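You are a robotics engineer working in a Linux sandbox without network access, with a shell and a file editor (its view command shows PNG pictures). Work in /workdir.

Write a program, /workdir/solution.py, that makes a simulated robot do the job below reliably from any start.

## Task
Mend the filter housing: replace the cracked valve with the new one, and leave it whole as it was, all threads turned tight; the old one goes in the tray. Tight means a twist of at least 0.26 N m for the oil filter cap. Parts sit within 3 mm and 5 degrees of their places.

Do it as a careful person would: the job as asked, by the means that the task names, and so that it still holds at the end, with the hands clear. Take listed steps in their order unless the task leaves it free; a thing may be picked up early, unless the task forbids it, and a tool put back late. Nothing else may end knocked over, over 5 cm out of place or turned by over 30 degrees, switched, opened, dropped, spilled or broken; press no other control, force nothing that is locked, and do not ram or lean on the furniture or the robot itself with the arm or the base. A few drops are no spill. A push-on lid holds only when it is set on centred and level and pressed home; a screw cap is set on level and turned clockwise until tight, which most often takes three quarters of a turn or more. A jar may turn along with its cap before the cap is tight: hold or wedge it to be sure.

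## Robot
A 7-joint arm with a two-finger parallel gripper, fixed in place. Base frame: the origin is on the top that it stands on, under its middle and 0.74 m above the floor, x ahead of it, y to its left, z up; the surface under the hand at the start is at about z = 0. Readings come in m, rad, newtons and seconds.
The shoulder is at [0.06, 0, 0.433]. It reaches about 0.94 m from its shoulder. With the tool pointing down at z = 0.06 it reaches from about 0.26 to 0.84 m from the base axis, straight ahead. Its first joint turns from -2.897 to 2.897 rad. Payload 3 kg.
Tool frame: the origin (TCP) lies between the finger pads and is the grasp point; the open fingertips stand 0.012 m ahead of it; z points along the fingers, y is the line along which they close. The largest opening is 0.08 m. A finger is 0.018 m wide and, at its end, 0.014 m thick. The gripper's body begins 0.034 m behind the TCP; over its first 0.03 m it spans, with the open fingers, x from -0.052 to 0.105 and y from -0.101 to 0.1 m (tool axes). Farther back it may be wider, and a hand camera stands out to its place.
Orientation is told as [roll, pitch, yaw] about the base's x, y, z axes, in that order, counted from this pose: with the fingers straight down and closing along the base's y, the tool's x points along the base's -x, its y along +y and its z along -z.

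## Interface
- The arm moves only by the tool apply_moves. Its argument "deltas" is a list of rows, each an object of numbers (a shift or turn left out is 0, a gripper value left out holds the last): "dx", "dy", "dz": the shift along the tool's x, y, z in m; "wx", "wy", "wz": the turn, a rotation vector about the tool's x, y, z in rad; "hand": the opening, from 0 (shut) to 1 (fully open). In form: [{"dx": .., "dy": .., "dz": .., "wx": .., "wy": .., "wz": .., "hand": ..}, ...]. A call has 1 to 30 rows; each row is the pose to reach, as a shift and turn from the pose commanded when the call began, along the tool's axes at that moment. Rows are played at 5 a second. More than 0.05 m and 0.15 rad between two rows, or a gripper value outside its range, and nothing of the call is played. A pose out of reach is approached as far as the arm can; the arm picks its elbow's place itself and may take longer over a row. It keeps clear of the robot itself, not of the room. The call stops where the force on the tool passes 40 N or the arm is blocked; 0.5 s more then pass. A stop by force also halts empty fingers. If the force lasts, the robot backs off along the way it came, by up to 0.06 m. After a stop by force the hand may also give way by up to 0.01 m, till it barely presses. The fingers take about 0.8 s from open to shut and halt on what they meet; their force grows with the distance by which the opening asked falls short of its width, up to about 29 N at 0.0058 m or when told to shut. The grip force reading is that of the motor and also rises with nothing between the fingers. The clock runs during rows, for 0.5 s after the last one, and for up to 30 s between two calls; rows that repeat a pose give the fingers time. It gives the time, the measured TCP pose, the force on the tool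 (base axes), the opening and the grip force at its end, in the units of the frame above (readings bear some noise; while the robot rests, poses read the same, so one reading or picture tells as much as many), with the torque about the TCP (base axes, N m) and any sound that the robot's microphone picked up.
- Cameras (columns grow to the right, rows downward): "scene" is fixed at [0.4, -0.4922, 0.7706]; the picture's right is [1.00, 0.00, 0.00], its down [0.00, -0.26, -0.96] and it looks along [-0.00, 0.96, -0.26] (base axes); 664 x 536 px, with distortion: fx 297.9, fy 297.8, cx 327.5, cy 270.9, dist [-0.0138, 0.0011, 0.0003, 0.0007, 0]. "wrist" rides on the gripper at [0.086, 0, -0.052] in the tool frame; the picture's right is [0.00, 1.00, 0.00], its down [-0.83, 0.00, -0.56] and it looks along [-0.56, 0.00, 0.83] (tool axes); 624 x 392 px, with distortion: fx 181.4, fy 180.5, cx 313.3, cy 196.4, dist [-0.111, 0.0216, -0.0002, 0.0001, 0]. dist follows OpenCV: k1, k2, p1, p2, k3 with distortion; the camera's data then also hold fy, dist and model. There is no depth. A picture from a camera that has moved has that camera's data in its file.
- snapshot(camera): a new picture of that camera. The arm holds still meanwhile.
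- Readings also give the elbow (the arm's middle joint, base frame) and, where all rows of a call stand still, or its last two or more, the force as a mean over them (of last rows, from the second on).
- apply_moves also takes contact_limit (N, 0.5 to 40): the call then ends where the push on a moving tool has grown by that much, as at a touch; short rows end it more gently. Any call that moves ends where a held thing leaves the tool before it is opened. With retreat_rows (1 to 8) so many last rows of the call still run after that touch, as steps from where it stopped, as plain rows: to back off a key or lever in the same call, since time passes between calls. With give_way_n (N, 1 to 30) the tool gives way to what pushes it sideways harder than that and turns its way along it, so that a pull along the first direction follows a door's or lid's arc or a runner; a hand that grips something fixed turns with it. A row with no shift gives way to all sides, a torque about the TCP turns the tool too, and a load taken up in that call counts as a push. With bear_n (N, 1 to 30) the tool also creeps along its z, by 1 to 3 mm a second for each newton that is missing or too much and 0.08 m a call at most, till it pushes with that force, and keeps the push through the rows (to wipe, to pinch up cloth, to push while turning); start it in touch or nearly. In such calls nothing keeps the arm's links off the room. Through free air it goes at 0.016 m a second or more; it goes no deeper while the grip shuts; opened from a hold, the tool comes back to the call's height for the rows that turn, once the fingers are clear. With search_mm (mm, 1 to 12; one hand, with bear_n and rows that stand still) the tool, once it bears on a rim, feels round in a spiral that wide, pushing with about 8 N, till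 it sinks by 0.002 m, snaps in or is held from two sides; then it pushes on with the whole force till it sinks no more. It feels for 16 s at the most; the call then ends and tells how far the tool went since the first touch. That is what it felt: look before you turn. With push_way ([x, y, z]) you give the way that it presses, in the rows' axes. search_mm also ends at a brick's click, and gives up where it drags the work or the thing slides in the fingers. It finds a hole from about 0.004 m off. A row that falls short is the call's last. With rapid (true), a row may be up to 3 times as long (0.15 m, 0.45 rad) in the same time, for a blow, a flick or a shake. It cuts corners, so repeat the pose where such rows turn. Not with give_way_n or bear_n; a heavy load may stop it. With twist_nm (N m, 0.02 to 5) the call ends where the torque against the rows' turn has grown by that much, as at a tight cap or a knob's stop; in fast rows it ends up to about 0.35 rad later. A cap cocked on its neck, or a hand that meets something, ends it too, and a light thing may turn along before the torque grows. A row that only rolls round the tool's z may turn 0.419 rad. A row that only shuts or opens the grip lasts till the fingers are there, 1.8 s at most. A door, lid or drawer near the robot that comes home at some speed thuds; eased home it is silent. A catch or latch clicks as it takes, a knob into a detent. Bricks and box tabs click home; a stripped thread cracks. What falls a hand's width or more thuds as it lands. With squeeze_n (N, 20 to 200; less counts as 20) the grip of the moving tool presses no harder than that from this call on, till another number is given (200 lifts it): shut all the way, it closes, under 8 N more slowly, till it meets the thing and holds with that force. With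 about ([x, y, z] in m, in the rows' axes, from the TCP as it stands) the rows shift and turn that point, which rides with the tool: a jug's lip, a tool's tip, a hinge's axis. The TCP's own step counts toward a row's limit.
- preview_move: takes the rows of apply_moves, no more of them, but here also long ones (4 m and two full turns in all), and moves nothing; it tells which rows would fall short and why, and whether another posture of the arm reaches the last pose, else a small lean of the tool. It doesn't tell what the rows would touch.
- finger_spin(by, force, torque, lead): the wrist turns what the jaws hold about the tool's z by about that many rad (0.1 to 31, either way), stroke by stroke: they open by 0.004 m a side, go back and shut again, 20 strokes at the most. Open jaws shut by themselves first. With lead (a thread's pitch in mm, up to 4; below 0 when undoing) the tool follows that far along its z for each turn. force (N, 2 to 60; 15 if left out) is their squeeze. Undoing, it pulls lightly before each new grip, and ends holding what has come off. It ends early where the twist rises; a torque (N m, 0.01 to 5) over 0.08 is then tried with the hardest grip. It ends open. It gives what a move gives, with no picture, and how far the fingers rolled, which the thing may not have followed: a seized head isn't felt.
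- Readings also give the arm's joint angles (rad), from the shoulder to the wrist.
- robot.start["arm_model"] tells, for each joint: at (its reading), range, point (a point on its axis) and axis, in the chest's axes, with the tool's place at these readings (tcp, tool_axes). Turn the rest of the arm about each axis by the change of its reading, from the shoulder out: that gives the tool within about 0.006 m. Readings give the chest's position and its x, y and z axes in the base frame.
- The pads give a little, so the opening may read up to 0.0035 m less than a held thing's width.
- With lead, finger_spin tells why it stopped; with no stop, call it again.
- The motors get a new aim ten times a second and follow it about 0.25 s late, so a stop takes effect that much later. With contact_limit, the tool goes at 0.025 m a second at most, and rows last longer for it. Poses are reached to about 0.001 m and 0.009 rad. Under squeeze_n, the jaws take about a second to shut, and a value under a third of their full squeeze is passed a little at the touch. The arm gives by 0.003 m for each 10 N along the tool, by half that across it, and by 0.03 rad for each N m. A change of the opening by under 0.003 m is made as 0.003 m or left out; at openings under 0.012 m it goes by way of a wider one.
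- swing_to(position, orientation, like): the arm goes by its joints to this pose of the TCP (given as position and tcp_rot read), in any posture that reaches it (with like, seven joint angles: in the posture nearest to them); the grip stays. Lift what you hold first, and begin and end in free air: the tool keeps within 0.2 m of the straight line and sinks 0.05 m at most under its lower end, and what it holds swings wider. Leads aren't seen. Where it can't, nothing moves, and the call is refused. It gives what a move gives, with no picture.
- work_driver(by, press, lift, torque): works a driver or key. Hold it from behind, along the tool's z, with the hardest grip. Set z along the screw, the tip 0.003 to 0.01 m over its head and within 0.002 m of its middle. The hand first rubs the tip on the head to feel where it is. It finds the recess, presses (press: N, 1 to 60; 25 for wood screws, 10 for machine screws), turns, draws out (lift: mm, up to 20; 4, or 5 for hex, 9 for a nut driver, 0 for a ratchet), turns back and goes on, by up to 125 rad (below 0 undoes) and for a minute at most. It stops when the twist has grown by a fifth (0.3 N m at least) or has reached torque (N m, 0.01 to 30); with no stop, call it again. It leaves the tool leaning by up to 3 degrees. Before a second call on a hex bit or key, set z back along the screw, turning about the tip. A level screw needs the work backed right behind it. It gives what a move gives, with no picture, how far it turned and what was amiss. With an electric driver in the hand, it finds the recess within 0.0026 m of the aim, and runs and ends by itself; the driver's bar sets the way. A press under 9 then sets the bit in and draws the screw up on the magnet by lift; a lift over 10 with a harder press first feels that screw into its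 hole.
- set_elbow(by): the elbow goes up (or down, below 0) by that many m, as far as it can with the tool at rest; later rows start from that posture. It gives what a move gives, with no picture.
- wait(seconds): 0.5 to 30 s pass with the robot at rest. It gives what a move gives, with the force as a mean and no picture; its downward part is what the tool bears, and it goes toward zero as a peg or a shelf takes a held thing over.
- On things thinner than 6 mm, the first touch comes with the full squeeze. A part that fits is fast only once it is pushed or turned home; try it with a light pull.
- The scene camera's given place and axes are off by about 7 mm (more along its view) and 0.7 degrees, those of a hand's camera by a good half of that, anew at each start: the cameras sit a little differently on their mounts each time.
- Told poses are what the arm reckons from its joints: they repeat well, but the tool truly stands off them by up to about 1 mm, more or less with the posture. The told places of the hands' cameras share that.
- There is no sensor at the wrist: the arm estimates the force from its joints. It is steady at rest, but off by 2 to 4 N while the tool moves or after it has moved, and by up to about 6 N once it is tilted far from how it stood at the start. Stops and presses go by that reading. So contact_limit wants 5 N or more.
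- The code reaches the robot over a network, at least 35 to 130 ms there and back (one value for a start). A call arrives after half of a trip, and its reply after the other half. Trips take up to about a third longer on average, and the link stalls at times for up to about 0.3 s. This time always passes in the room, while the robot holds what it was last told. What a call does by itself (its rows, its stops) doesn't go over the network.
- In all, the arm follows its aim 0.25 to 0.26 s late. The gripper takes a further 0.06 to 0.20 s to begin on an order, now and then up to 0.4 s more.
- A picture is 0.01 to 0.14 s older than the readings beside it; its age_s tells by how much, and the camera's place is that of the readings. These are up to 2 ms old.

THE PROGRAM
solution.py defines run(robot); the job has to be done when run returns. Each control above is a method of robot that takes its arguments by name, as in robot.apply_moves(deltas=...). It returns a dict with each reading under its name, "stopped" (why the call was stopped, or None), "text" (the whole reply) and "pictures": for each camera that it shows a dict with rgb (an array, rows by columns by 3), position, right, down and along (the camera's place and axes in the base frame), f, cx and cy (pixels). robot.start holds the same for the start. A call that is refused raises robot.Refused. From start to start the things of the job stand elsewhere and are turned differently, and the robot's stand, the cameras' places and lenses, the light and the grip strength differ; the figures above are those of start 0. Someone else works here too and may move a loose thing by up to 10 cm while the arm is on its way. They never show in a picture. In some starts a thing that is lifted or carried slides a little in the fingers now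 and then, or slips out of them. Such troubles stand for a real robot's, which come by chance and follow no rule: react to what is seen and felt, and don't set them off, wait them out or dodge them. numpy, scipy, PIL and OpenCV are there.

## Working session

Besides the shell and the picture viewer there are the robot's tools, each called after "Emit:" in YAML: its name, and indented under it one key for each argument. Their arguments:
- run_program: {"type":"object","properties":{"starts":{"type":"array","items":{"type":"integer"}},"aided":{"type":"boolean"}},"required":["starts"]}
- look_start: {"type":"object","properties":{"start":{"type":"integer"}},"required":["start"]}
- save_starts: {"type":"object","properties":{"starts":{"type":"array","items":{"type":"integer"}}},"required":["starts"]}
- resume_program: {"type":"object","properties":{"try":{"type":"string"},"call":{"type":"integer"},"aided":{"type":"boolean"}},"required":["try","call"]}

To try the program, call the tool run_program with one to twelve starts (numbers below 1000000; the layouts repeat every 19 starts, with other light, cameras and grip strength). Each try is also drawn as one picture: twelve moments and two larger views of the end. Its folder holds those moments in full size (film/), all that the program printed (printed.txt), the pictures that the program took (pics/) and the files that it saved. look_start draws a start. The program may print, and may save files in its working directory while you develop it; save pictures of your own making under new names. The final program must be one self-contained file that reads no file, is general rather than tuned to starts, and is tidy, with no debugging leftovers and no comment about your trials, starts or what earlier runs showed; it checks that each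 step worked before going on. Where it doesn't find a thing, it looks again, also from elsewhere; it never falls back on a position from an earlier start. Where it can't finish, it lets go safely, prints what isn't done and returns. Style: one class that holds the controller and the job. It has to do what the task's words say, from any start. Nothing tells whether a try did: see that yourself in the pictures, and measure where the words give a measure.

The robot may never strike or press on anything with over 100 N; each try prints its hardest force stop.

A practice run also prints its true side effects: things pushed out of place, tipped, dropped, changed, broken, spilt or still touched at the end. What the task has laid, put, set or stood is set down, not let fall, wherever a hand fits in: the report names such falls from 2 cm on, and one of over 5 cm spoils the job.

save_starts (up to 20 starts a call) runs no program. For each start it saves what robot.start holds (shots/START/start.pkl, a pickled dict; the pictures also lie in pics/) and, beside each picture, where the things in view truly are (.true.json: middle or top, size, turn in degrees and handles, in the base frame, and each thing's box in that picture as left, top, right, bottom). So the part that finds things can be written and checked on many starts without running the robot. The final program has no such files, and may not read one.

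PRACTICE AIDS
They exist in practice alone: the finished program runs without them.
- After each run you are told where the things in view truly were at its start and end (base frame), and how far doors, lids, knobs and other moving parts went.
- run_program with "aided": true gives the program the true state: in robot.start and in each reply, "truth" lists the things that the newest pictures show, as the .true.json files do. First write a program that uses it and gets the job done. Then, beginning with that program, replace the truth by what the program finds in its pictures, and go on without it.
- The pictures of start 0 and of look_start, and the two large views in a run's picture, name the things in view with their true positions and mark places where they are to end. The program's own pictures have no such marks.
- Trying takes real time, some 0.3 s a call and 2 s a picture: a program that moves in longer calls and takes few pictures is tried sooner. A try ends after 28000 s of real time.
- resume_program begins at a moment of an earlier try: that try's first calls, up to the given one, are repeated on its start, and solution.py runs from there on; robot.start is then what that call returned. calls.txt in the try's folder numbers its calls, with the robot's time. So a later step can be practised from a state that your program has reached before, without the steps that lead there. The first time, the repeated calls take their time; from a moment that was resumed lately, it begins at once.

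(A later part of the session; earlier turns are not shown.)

View /workdir/tmp/s.png

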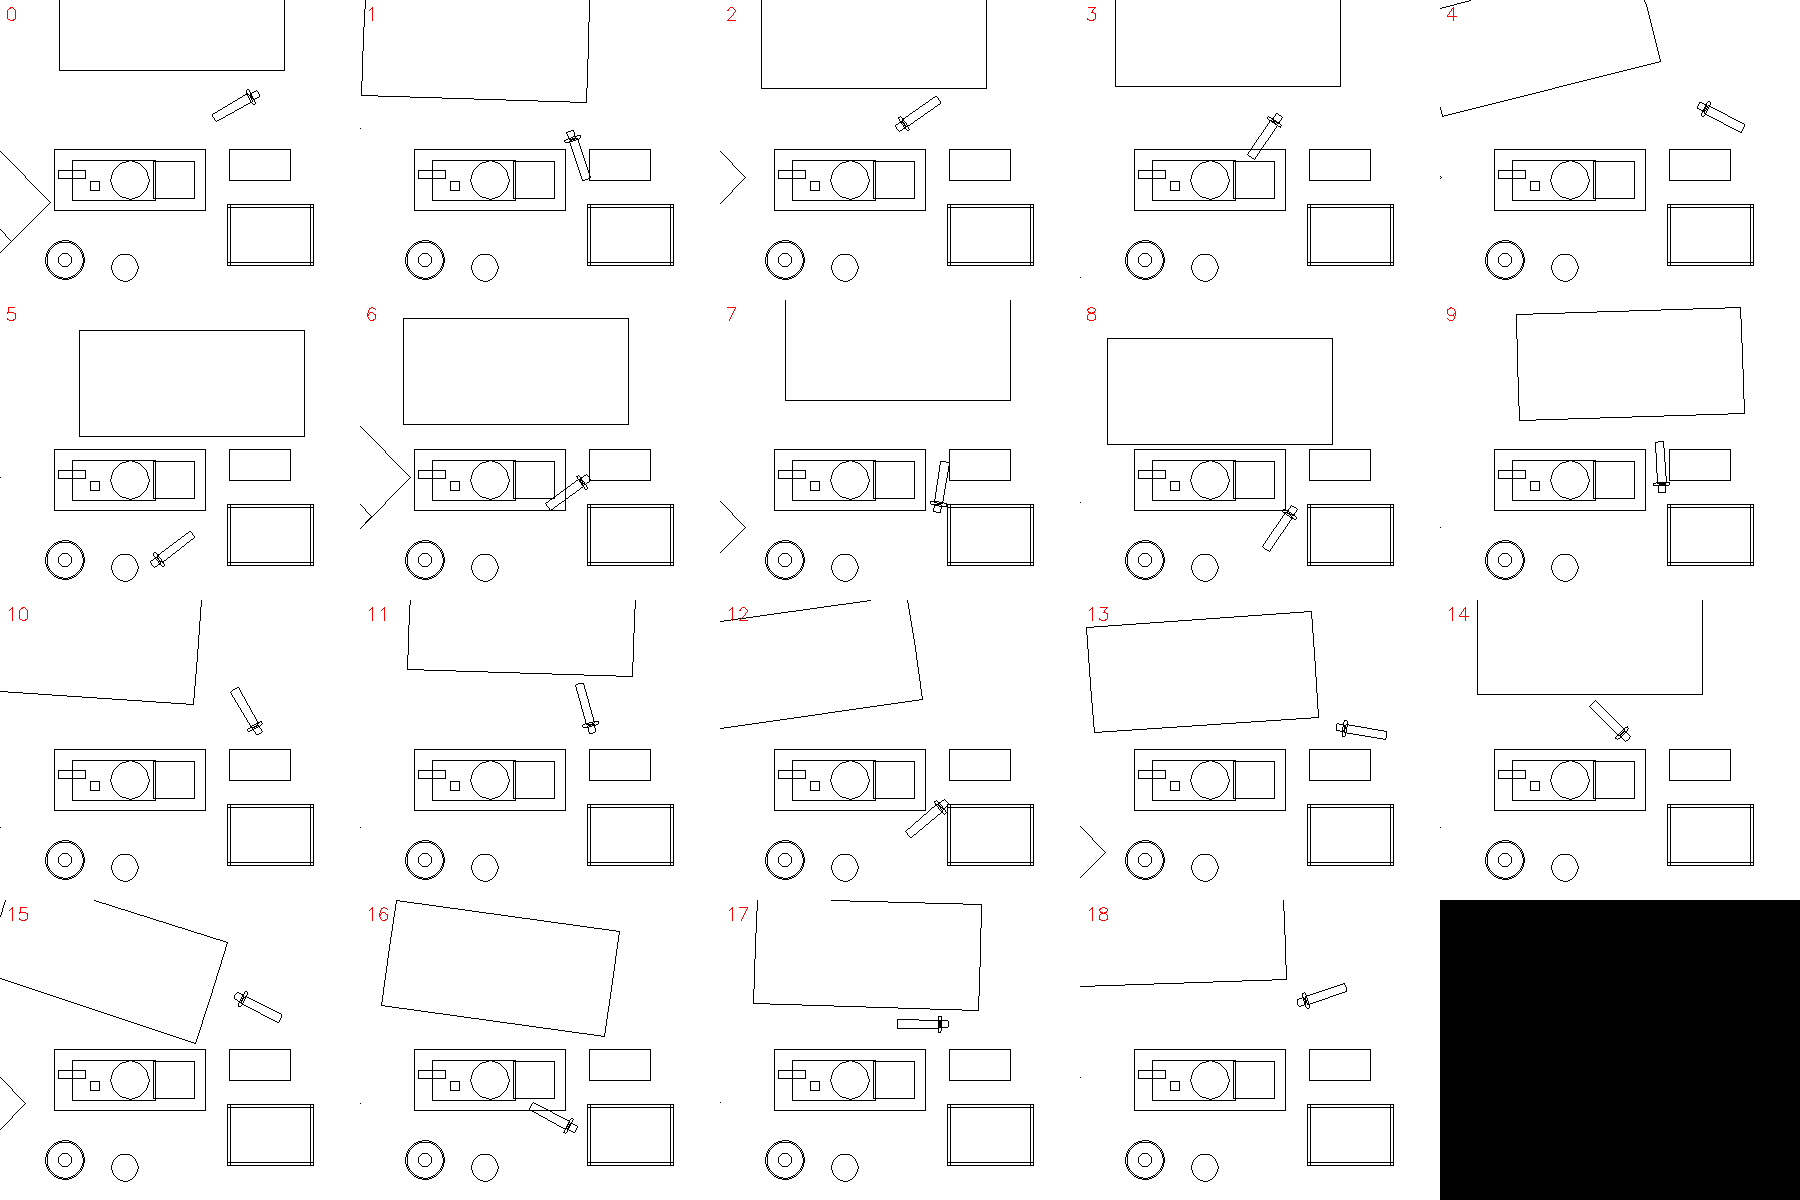

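```bash
cd /workdir && ls -la . dev tmp && cat dev/mk.sh
```

```text
.:
total 88
drwxr-xr-x  8 agent agent  4096 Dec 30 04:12 .
drwxr-xr-x 22 root  root   4096 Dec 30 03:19 ..
drwxr-xr-x  2 agent agent  4096 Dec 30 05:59 dev
drwxr-xr-x  2 agent agent  4096 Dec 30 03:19 pics
drwxr-xr-x 36 agent agent  4096 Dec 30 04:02 runs
drwxr-xr-x 40 agent agent  4096 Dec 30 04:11 shots
-rw-r--r--  1 agent agent 49253 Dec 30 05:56 solution.py
drwxr-xr-x  3 agent agent  4096 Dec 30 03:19 start0
drwxr-xr-x  2 agent agent  4096 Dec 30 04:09 tmp

dev:
total 144
drwxr-xr-x 2 agent agent  4096 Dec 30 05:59 .
drwxr-xr-x 8 agent agent  4096 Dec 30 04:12 ..
-rw-r--r-- 1 agent agent  6278 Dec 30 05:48 cal.pkl
-rw-r--r-- 1 agent agent  3639 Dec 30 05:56 debug.py
-rw-r--r-- 1 agent agent 16077 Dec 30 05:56 geo.py
-rw-r--r-- 1 agent agent 29537 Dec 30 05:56 job.py
-rwxr-xr-x 1 agent agent   220 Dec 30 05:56 mk.sh
-rw-r--r-- 1 agent agent  3774 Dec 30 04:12 p1.py
-rw-r--r-- 1 agent agent  3099 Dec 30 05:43 p2.py
-rw-r--r-- 1 agent agent 21834 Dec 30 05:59 poses.pkl
-rw-r--r-- 1 agent agent   520 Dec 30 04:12 t1.py
-rw-r--r-- 1 agent agent  1781 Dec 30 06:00 t10.py
-rw-r--r-- 1 agent agent  1399 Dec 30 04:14 t2.py
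-rw-r--r-- 1 agent agent   715 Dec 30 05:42 t3.py
-rw-r--r-- 1 agent agent   730 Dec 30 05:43 t4.py
-rw-r--r-- 1 agent agent  1656 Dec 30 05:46 t5.py
-rw-r--r-- 1 agent agent   888 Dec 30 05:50 t6.py
-rw-r--r-- 1 agent agent  1337 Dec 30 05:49 t7.py
-rw-r--r-- 1 agent agent  1566 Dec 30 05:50 t8.py
-rw-r--r-- 1 agent agent  1145 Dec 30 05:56 t9.py

tmp:
total 15020
drwxr-xr-x 2 agent agent    4096 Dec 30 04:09 .
drwxr-xr-x 8 agent agent    4096 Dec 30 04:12 ..
-rw-r--r-- 1 agent agent 1151269 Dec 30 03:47 a.png
-rw-r--r-- 1 agent agent  660110 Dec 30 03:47 b.png
-rw-r--r-- 1 agent agent    2991 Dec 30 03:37 base.py
-rw-r--r-- 1 agent agent    1584 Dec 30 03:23 cam.py
-rw-r--r-- 1 agent agent     358 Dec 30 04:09 data.py
-rw-r--r-- 1 agent agent     617 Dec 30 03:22 e1.py
-rw-r--r-- 1 agent agent     976 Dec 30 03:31 e2.py
-rw-r--r-- 1 agent agent     907 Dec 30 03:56 e3.py
-rw-r--r-- 1 agent agent    1152 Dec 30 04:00 e4.py
-rw-r--r-- 1 agent agent    1034 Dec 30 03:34 kin.py
-rw-r--r-- 1 agent agent 5436781 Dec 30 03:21 m_scene.png
-rw-r--r-- 1 agent agent 4295886 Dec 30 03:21 m_wrist.png
-rw-r--r-- 1 agent agent     972 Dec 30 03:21 mont.py
-rw-r--r-- 1 agent agent   82238 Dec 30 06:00 s.png
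-rw-r--r-- 1 agent agent 3684388 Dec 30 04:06 s2.png
-rw-r--r-- 1 agent agent     809 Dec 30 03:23 sheet.py
-rw-r--r-- 1 agent agent     286 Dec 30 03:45 t.py
#!/bin/bash
cd /workdir; if [ "$1" = final ]; then cat dev/geo.py dev/job.py > solution.py; else cat dev/geo.py dev/job.py dev/debug.py $1 > solution.py; fi; python3 -c "import ast;ast.parse(open('solution.py').read())"
```

```bash
cd /workdir && cat dev/geo.py
```

```text
"""Replace the cracked valve of an oil filter housing.

Places are told in the housing's frame: the origin lies on the table under the cap's axis,
x runs along the mounting plate toward the oil cooler and z points up.  A part's own frame
has its origin in the middle of its lower end and z along its axis.
"""
from itertools import product
from types import SimpleNamespace

import cv2
import numpy as np
from scipy.optimize import least_squares
from scipy.spatial import ConvexHull
from scipy.spatial.transform import Rotation


# ---------------------------------------------------------------- geometry

def shift(x=0.0, y=0.0, z=0.0):
    pose = np.eye(4)
    pose[:3, 3] = x, y, z
    return pose


def twist(vector):
    pose = np.eye(4)
    pose[:3, :3] = Rotation.from_rotvec(vector).as_matrix()
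    return pose


def turn(axis, degrees):
    return twist(np.eye(3)['xyz'.index(axis)] * np.radians(degrees))


def nudge(change):
    """The pose for a shift and a rotation vector, given as six numbers."""
    return shift(*change[:3]) @ twist(change[3:6])


def moved(pose, points):
    return np.asarray(points) @ pose[:3, :3].T + pose[:3, 3]


def unit(vectors):
    return vectors / (np.linalg.norm(vectors, axis=-1, keepdims=True) + 1e-12)


def solid(corners):
    corners = np.array(corners, float)
    return SimpleNamespace(corners=corners, planes=np.unique(ConvexHull(corners).equations.round(7), axis=0))


def box(xs, ys, zs):
    return solid(list(product(xs, ys, zs)))


def rod(low, high, radius, top_radius=None, sides=20):
    angles = np.arange(sides) * 2 * np.pi / sides
    return solid([(r * np.cos(a), r * np.sin(a), z)
                  for z, r in ((low, radius), (high, top_radius or radius)) for a in angles])


def placed(solids, pose):
    back = np.linalg.inv(pose)
    return [SimpleNamespace(corners=moved(pose, s.corners), planes=s.planes @ back) for s in solids]


def distance(points, solids):
    """How far each point is from the nearest solid, at the least; below zero inside one."""
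    nearest = np.full(points.shape[:-1], np.inf)
    for s in solids:
        nearest = np.minimum(nearest, (points @ s.planes[:, :3].T + s.planes[:, 3]).max(-1))
    return nearest


def blocked(eye, points, solids, margin=0.0):
    """Whether the line from the eye to each point passes through a solid."""
    hit = np.zeros(points.shape[:-1], bool)
    for s in solids:
        room = margin - s.planes[:, :3] @ eye - s.planes[:, 3]
        rate = (points - eye) @ s.planes[:, :3].T
        crossing = room / np.where(np.abs(rate) < 1e-9, 1e-9, rate)
        enter = np.where(rate <= -1e-9, crossing, 0).max(-1, initial=0)
        leave = np.where(rate > -1e-9, crossing, 1).min(-1, initial=1)
        hit |= enter < leave
    return hit


# ---------------------------------------------------------------- pictures

def read_picture(picture, on_hand):
    pose = shift(*picture['position'])
    pose[:3, :3] = np.column_stack([picture[axis] for axis in ('right', 'down', 'along')])
    return SimpleNamespace(rgb=np.asarray(picture['rgb'], np.float32), told=pose, pose=pose, on_hand=on_hand,
                           focal=np.array([picture['f'], picture.get('fy', picture['f'])]),
                           centre=np.array([picture['cx'], picture['cy']]),
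                           dist=np.array(picture.get('dist', np.zeros(5)), float))


def project(view, points, camera=None):
    """The pixels of points, and which of them lie in the picture and clear of the hand."""
    local = moved(np.linalg.inv(view.pose if camera is None else camera), points)
    x, y = np.moveaxis(local[..., :2] / np.maximum(local[..., 2:], 1e-3), -1, 0)
    r2 = x * x + y * y
    k1, k2, p1, p2, k3 = view.dist
    gain = 1 + r2 * (k1 + r2 * (k2 + r2 * k3))
    pixels = np.stack([x * gain + 2 * p1 * x * y + p2 * (r2 + 2 * x * x),
                       y * gain + 2 * p2 * x * y + p1 * (r2 + 2 * y * y)], -1) * view.focal + view.centre
    inside = ((pixels > 2) & (pixels < np.array(view.rgb.shape[1::-1]) - 3)).all(-1)
    return pixels, inside & (local[..., 2] > 0.01) & (r2 < 5) & ((y < 0.22) | (not view.on_hand))


def sample(image, pixels):
    return cv2.remap(image, np.clip(pixels, -9, 9999).astype(np.float32), None, cv2.INTER_LINEAR,
                     borderMode=cv2.BORDER_REPLICATE)


def ramp(values, zero, one):
    return np.clip((values - zero) / (one - zero), 0, 1)


def looks(view, grid, height, screens=()):
    """A plan view at one height: how red, blue, pale, white and dark it is, compared with the table."""
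    points = grid + [0, 0, height]
    pixels, seen = project(view, points)
    seen[seen] = ~blocked(view.pose[:3, 3], points[seen], screens, 0.002)
    red, green, blue = np.moveaxis(np.log(sample(view.rgb, pixels) + 8), -1, 0)
    usual = seen & (red - green < 0.45)
    if usual.sum() < 100:
        return dict.fromkeys(('red', 'blue', 'pale', 'white', 'dark'), np.full(seen.shape, np.nan))
    wood = usual & (red - blue >= np.median((red - blue)[usual]))
    level, hue, warmth = (values - np.percentile(values[wood], 30) for values in (red, red - green, red - blue))
    tiles = max(round(len(grid) * (grid[0, 1, 0] - grid[0, 0, 0]) / 0.02), 2)
    around = cv2.resize(np.uint8(255 * ramp(np.where(seen, level, 0), -3, 2)), (tiles, tiles), interpolation=cv2.INTER_AREA)
    around = cv2.resize(cv2.medianBlur(around, 21), seen.shape) / 51 - 3
    pale = ramp(warmth, -0.09, -0.22)
    found = {'red': ramp(hue, 0.2, 0.45), 'blue': ramp(warmth, -0.55, -0.8), 'pale': pale,
             'white': pale * ramp(level, -0.5, -0.15) * ramp(warmth, -0.8, -0.55),
             'dark': ramp(level - around, -0.2, -0.6) * ramp(warmth, -0.8, -0.55)}
    return {name: np.where(seen, value, np.nan) for name, value in found.items()}


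def plan_grid(centre, half, step):
    x, y = np.meshgrid(np.arange(-half, half, step) + centre[0], np.arange(-half, half, step) + centre[1])
    return np.dstack([x, y, 0 * x])


def match(views, grid, pattern, yaws, screens=()):
    """Slide a pattern over the plan view; gives the best score and its yaw at each place.

    A pattern is a list of (look, height, weight, region), the region as a test on x and y.
    """
    step = grid[0, 1, 0] - grid[0, 0, 0]
    plans = {height: [looks(view, grid, height, screens) for view in views] for height in {t[1] for t in pattern}}
    maps = []
    for look, height, weight, _ in pattern:
        stack = np.array([plan[look] for plan in plans[height]])
        count = np.isfinite(stack).sum(0)
        maps.append(np.float32(np.where(count > 0, np.nansum(stack, 0) / np.maximum(count, 1), 0.25)))
    x, y = np.meshgrid(*[np.arange(-round(0.24 / step), round(0.24 / step) + 1) * step] * 2)
    best, best_yaw = np.full(grid.shape[:2], -np.inf), np.zeros(grid.shape[:2])
    for yaw in yaws:
        c, s = np.cos(np.radians(yaw)), np.sin(np.radians(yaw))
        score = 0
        for image, (_, _, weight, region) in zip(maps, pattern):
            mask = region(c * x + s * y, c * y - s * x)
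            cut = int(min(np.minimum(index, len(x) - 1 - index).min() for index in np.nonzero(mask)))
            mask = mask[cut:len(x) - cut, cut:len(x) - cut]
            score = score + weight * cv2.filter2D(image, -1, np.float32(mask / mask.sum()), borderType=cv2.BORDER_REPLICATE)
        best_yaw[score > best] = yaw
        best = np.maximum(best, score)
    return best, best_yaw


def peaks(grid, scores, yaws, count, apart):
    scores, found = scores.copy(), []
    for _ in range(count):
        at = np.unravel_index(scores.argmax(), scores.shape)
        found.append((scores[at], shift(*grid[at]) @ turn('z', yaws[at])))
        scores[np.linalg.norm(grid - grid[at], axis=-1) < apart] = -np.inf
    return found


def band(half_x, half_y, inner, outer, centre=(0.0, 0.0)):
    """The region that lies between two distances outside a rectangle."""
    def region(x, y):
        out = np.maximum(np.abs(x - centre[0]) - half_x, np.abs(y - centre[1]) - half_y)
        return (out >= inner) & (out < outer)
    return region


def ring(inner, outer):
    return lambda x, y: (np.hypot(x, y) >= inner) & (np.hypot(x, y) < outer)


def find_edges(view, solids, pose, tone, reach, screens=()):
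    """Look for a thing's outline within reach (pixels) of where its pose puts it.

    Gives the outline's points in the thing's frame, the pixels found for them, the outline's
    normals in the picture, and how many points were looked for.
    """
    camera = np.linalg.inv(pose) @ view.pose
    eye, points, tangents, middles = camera[:3, 3], [], [], []
    for s in solids:
        local = moved(np.linalg.inv(camera), s.corners)
        flat = local[:, :2] / np.maximum(local[:, 2:], 0.005)
        loop = cv2.convexHull(np.float32(flat), returnPoints=False).ravel()
        for a, b in zip(loop, np.roll(loop, 1)):
            count = int(np.clip(np.linalg.norm(flat[a] - flat[b]) * view.focal[0] / 5, 1, 30))
            for share in (np.arange(count) + 0.5) / count:
                points.append(s.corners[a] + share * (s.corners[b] - s.corners[a]))
                tangents.append(unit(s.corners[b] - s.corners[a]))
                middles.append(s.corners.mean(0))
    points = np.array(points)
    pixels, wanted = project(view, points, camera)
    wanted &= ~blocked(eye, eye + 3 * (points - eye), solids, -0.0003)
    wanted &= ~blocked(view.pose[:3, 3], moved(pose, points), screens, 0.002)
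    along = unit(project(view, points + 1e-4 * np.array(tangents), camera)[0] - pixels)
    normals = along[:, ::-1] * [1, -1]
    inward = project(view, points + 0.01 * (middles - points), camera)[0] - pixels
    normals *= -np.sign((normals * inward).sum(1, keepdims=True))
    offsets = np.arange(-reach - 2, reach + 2.01, 0.25)
    image = view.rgb @ np.float32(np.abs(tone))
    profile = np.mean([sample(image, pixels[:, None] + offsets[:, None] * normals[:, None] + side * along[:, None])
                       for side in (-1, 0, 1)], 0)
    fall = (profile[:, :-8] - profile[:, 8:]) * np.sign(sum(tone))
    rows, top = np.arange(len(points))[:, None], fall[:, 4:-4].argmax(1)[:, None] + 4
    window = top + np.arange(-4, 5)
    weights = np.maximum(fall[rows, window] - 0.6 * fall[rows, top], 0) + 1e-9
    offset = (weights * offsets[4:-4][window]).sum(1) / weights.sum(1)
    found = wanted & (fall[rows, top] > 0.12 * (profile[rows, top + 4] + 20)).ravel()
    return points[found], (pixels + offset[:, None] * normals)[found], normals[found], wanted.sum()


def fit_outlines(views, bodies, model, spread, reaches, screens=()):
    """Adjust numbers, from zero and within about their spread, till the outlines meet the pictures' edges.

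    bodies lists (solids, tone); model(numbers, view) gives their pose and the camera's.
    Gives the numbers and the share of the outlines that was matched.
    """
    numbers = np.zeros(len(spread))
    for reach in reaches:
        edges, sought = [], 0
        for view, (solids, tone) in product(views, bodies):
            pose, camera = model(numbers, view)
            *found, count = find_edges(SimpleNamespace(**{**vars(view), 'pose': camera}), solids, pose, tone, reach, screens)
            edges.append((view, *found))
            sought += count

        def misses(values):
            rows = []
            for view, points, pixels, normals in edges:
                pose, camera = model(values * spread, view)
                rows.append(((project(view, moved(pose, points), camera)[0] - pixels) * normals).sum(1))
            return np.concatenate(rows)

        def cost(values):
            miss, scale = misses(values), 0.2 * reach
            return np.r_[np.sign(miss) * np.sqrt(np.log1p((miss / scale) ** 2)) * scale, 0.7 * values]

        numbers = least_squares(cost, numbers / spread, max_nfev=12).x * spread
    return numbers, (np.abs(misses(numbers / spread)) < 1.2).sum() / max(sought, 30)


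# ---------------------------------------------------------------- the things

PLATE = box((-0.1505, 0.1505), (-0.0602, 0.0602), (0, 0.0063))
COOLER_TOP = box((0.0462, 0.1282), (-0.0369, 0.0369), (0.0570, 0.0573))
COOLER = box((0.046, 0.128), (-0.037, 0.037), (0, 0.061))
PIPE = box((-0.143, -0.09), (0.004, 0.02), (0, 0.066))
COLLAR = rod(0, 0.06, 0.039, sides=12)
HOUSING = [PLATE, COOLER, PIPE, COLLAR, box((-0.116, 0.05), (-0.04, 0.04), (0, 0.026)),
           box((-0.079, -0.061), (-0.021, -0.003), (0, 0.06))]
VALVE = [rod(0, 0.014, 0.007), rod(0.014, 0.018, 0.016), rod(0.018, 0.1, 0.0085)]
ELEMENT = [rod(0, 0.092, 0.027)]
CAP = [rod(0, 0.012, 0.039), rod(0.012, 0.1, 0.036, 0.034), rod(0.1, 0.116, 0.013)]
HOLDER = [box((-0.061, 0.061), (-0.031, 0.031), (0, 0.02))]
TRAY = [box(xs, ys, (0, height)) for xs, ys, height in (
    ((-0.086, 0.086), (-0.061, 0.061), 0.004),
    ((-0.086, -0.08), (-0.061, 0.061), 0.028), ((0.08, 0.086), (-0.061, 0.061), 0.028),
    ((-0.086, 0.086), (-0.061, -0.055), 0.028), ((-0.086, 0.086), (0.055, 0.061), 0.028))]
LEAFLET = [solid([(x, y, z) for x in (-0.225, 0.225) for y, z in ((-0.012, 0), (0.2, 0), (0.085, 0.272), (0.105, 0.272))])]
STAND = [box((-0.25, 0.15), (-0.22, 0.22), (0, 0.1)), box((-0.1, 0.15), (-0.11, 0.11), (0, 0.45))]

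HOUSING_PATTERN = [('dark', 0.004, 1.5, lambda x, y: band(0.15, 0.06, -1, 0)(x, y) & ((x < 0.04) | (np.abs(y) > 0.04))),
                   ('dark', 0.004, -1.5, band(0.15, 0.06, 0.005, 0.03)),
                   ('dark', 0.058, -0.5, band(0.033, 0.03, -1, 0, (0.088, 0))),
                   ('pale', 0.058, 0.5, band(0.033, 0.03, -1, 0, (0.088, 0))),
                   ('dark', 0.12, 1, ring(0, 0.035))]
TRAY_PATTERN = [('red', 0.026, 1, band(0.085, 0.06, -1, 0)), ('red', 0.026, -1, band(0.085, 0.06, 0.001, 0.012))]
HOLDER_PATTERN = [('blue', 0.018, 1, band(0.06, 0.03, -1, 0)), ('blue', 0.018, -1, band(0.06, 0.03, 0.001, 0.012))]
LEAFLET_PATTERN = [('white', 0.0, 1, band(0.21, 0.01, -1, 0, (0, 0.01))),
                   ('pale', 0.0, -1, band(0.21, 0.01, -1, 0, (0, -0.012))),
                   ('pale', 0.0, 0.5, band(0.21, 0.04, -1, 0, (0, 0.04))),
                   ('pale', 0.0, -0.3, lambda x, y: band(0.235, 0.01, -1, 0, (0, 0.01))(x, y) & (np.abs(x) > 0.213))]


def valve_pattern(look):
    def body(x, y, more):
        return band(0.05, 0.008, -1, more)(x, y) | band(0.003, 0.016, -1, more, (-0.034, 0))(x, y)
    return [(look, 0.013, 1, lambda x, y: body(x, y, 0)),
            (look, 0.013, 0.5, band(0.004, 0.015, -1, 0, (-0.034, 0))),
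            (look, 0.013, -1.5, lambda x, y: body(x, y, 0.012) & ~body(x, y, 0.003))]


def standing_pattern(radius, height):
    return [term for level in (0.01, height / 2, height - 0.005) for term in (
        ('dark', level, 0.5, ring(0, radius - 0.002)), ('dark', level, -0.5, ring(radius + 0.002, radius + 0.012)))]


# ---------------------------------------------------------------- the hand

DOWN = turn('y', 180)


def hand_at(x, y, z, yaw):
    return shift(x, y, z) @ turn('z', yaw) @ DOWN


def grasp_at(along, around=0.0, tilt=0.0, back=0.0, spin=0.0):
    """The hand's pose in a part's frame; with no tilt it comes down the part's axis."""
    return shift(z=along) @ turn('z', around) @ turn('y', tilt) @ DOWN @ turn('z', spin) @ shift(z=-back)


def lattice(xs, ys, zs, step):
    return np.array(list(product(*[np.linspace(a, b, int(np.ceil(abs(b - a) / step)) + 1) for a, b in (xs, ys, zs)])))


def finger_points(opening):
    points = lattice((-0.009, 0.009), (0, 0.014), (-0.03, 0.012), 0.007)
    points[:, 1] = opening / 2 + points[:, 1] * np.interp(points[:, 2], (-0.03, -0.005, 0.012), (1.9, 1.2, 1))
    return np.r_[points, points * [1, -1, 1]]


PALM = np.vstack([lattice((-half, half), (-0.102, 0.102), (-back, -back), 0.012)
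                  for half, back in ((0.021, 0.034), (0.026, 0.05), (0.03, 0.075), (0.033, 0.1))]
                 + [lattice((-0.053, -0.053), (-0.04, 0.04), (-0.1, -0.053), 0.015),
                    lattice((0.06, 0.107), (-0.028, 0.028), (-0.085, -0.034), 0.019),
                    lattice((-0.09, 0.09), (-0.03, 0.03), (-0.16, -0.11), 0.06)])
```

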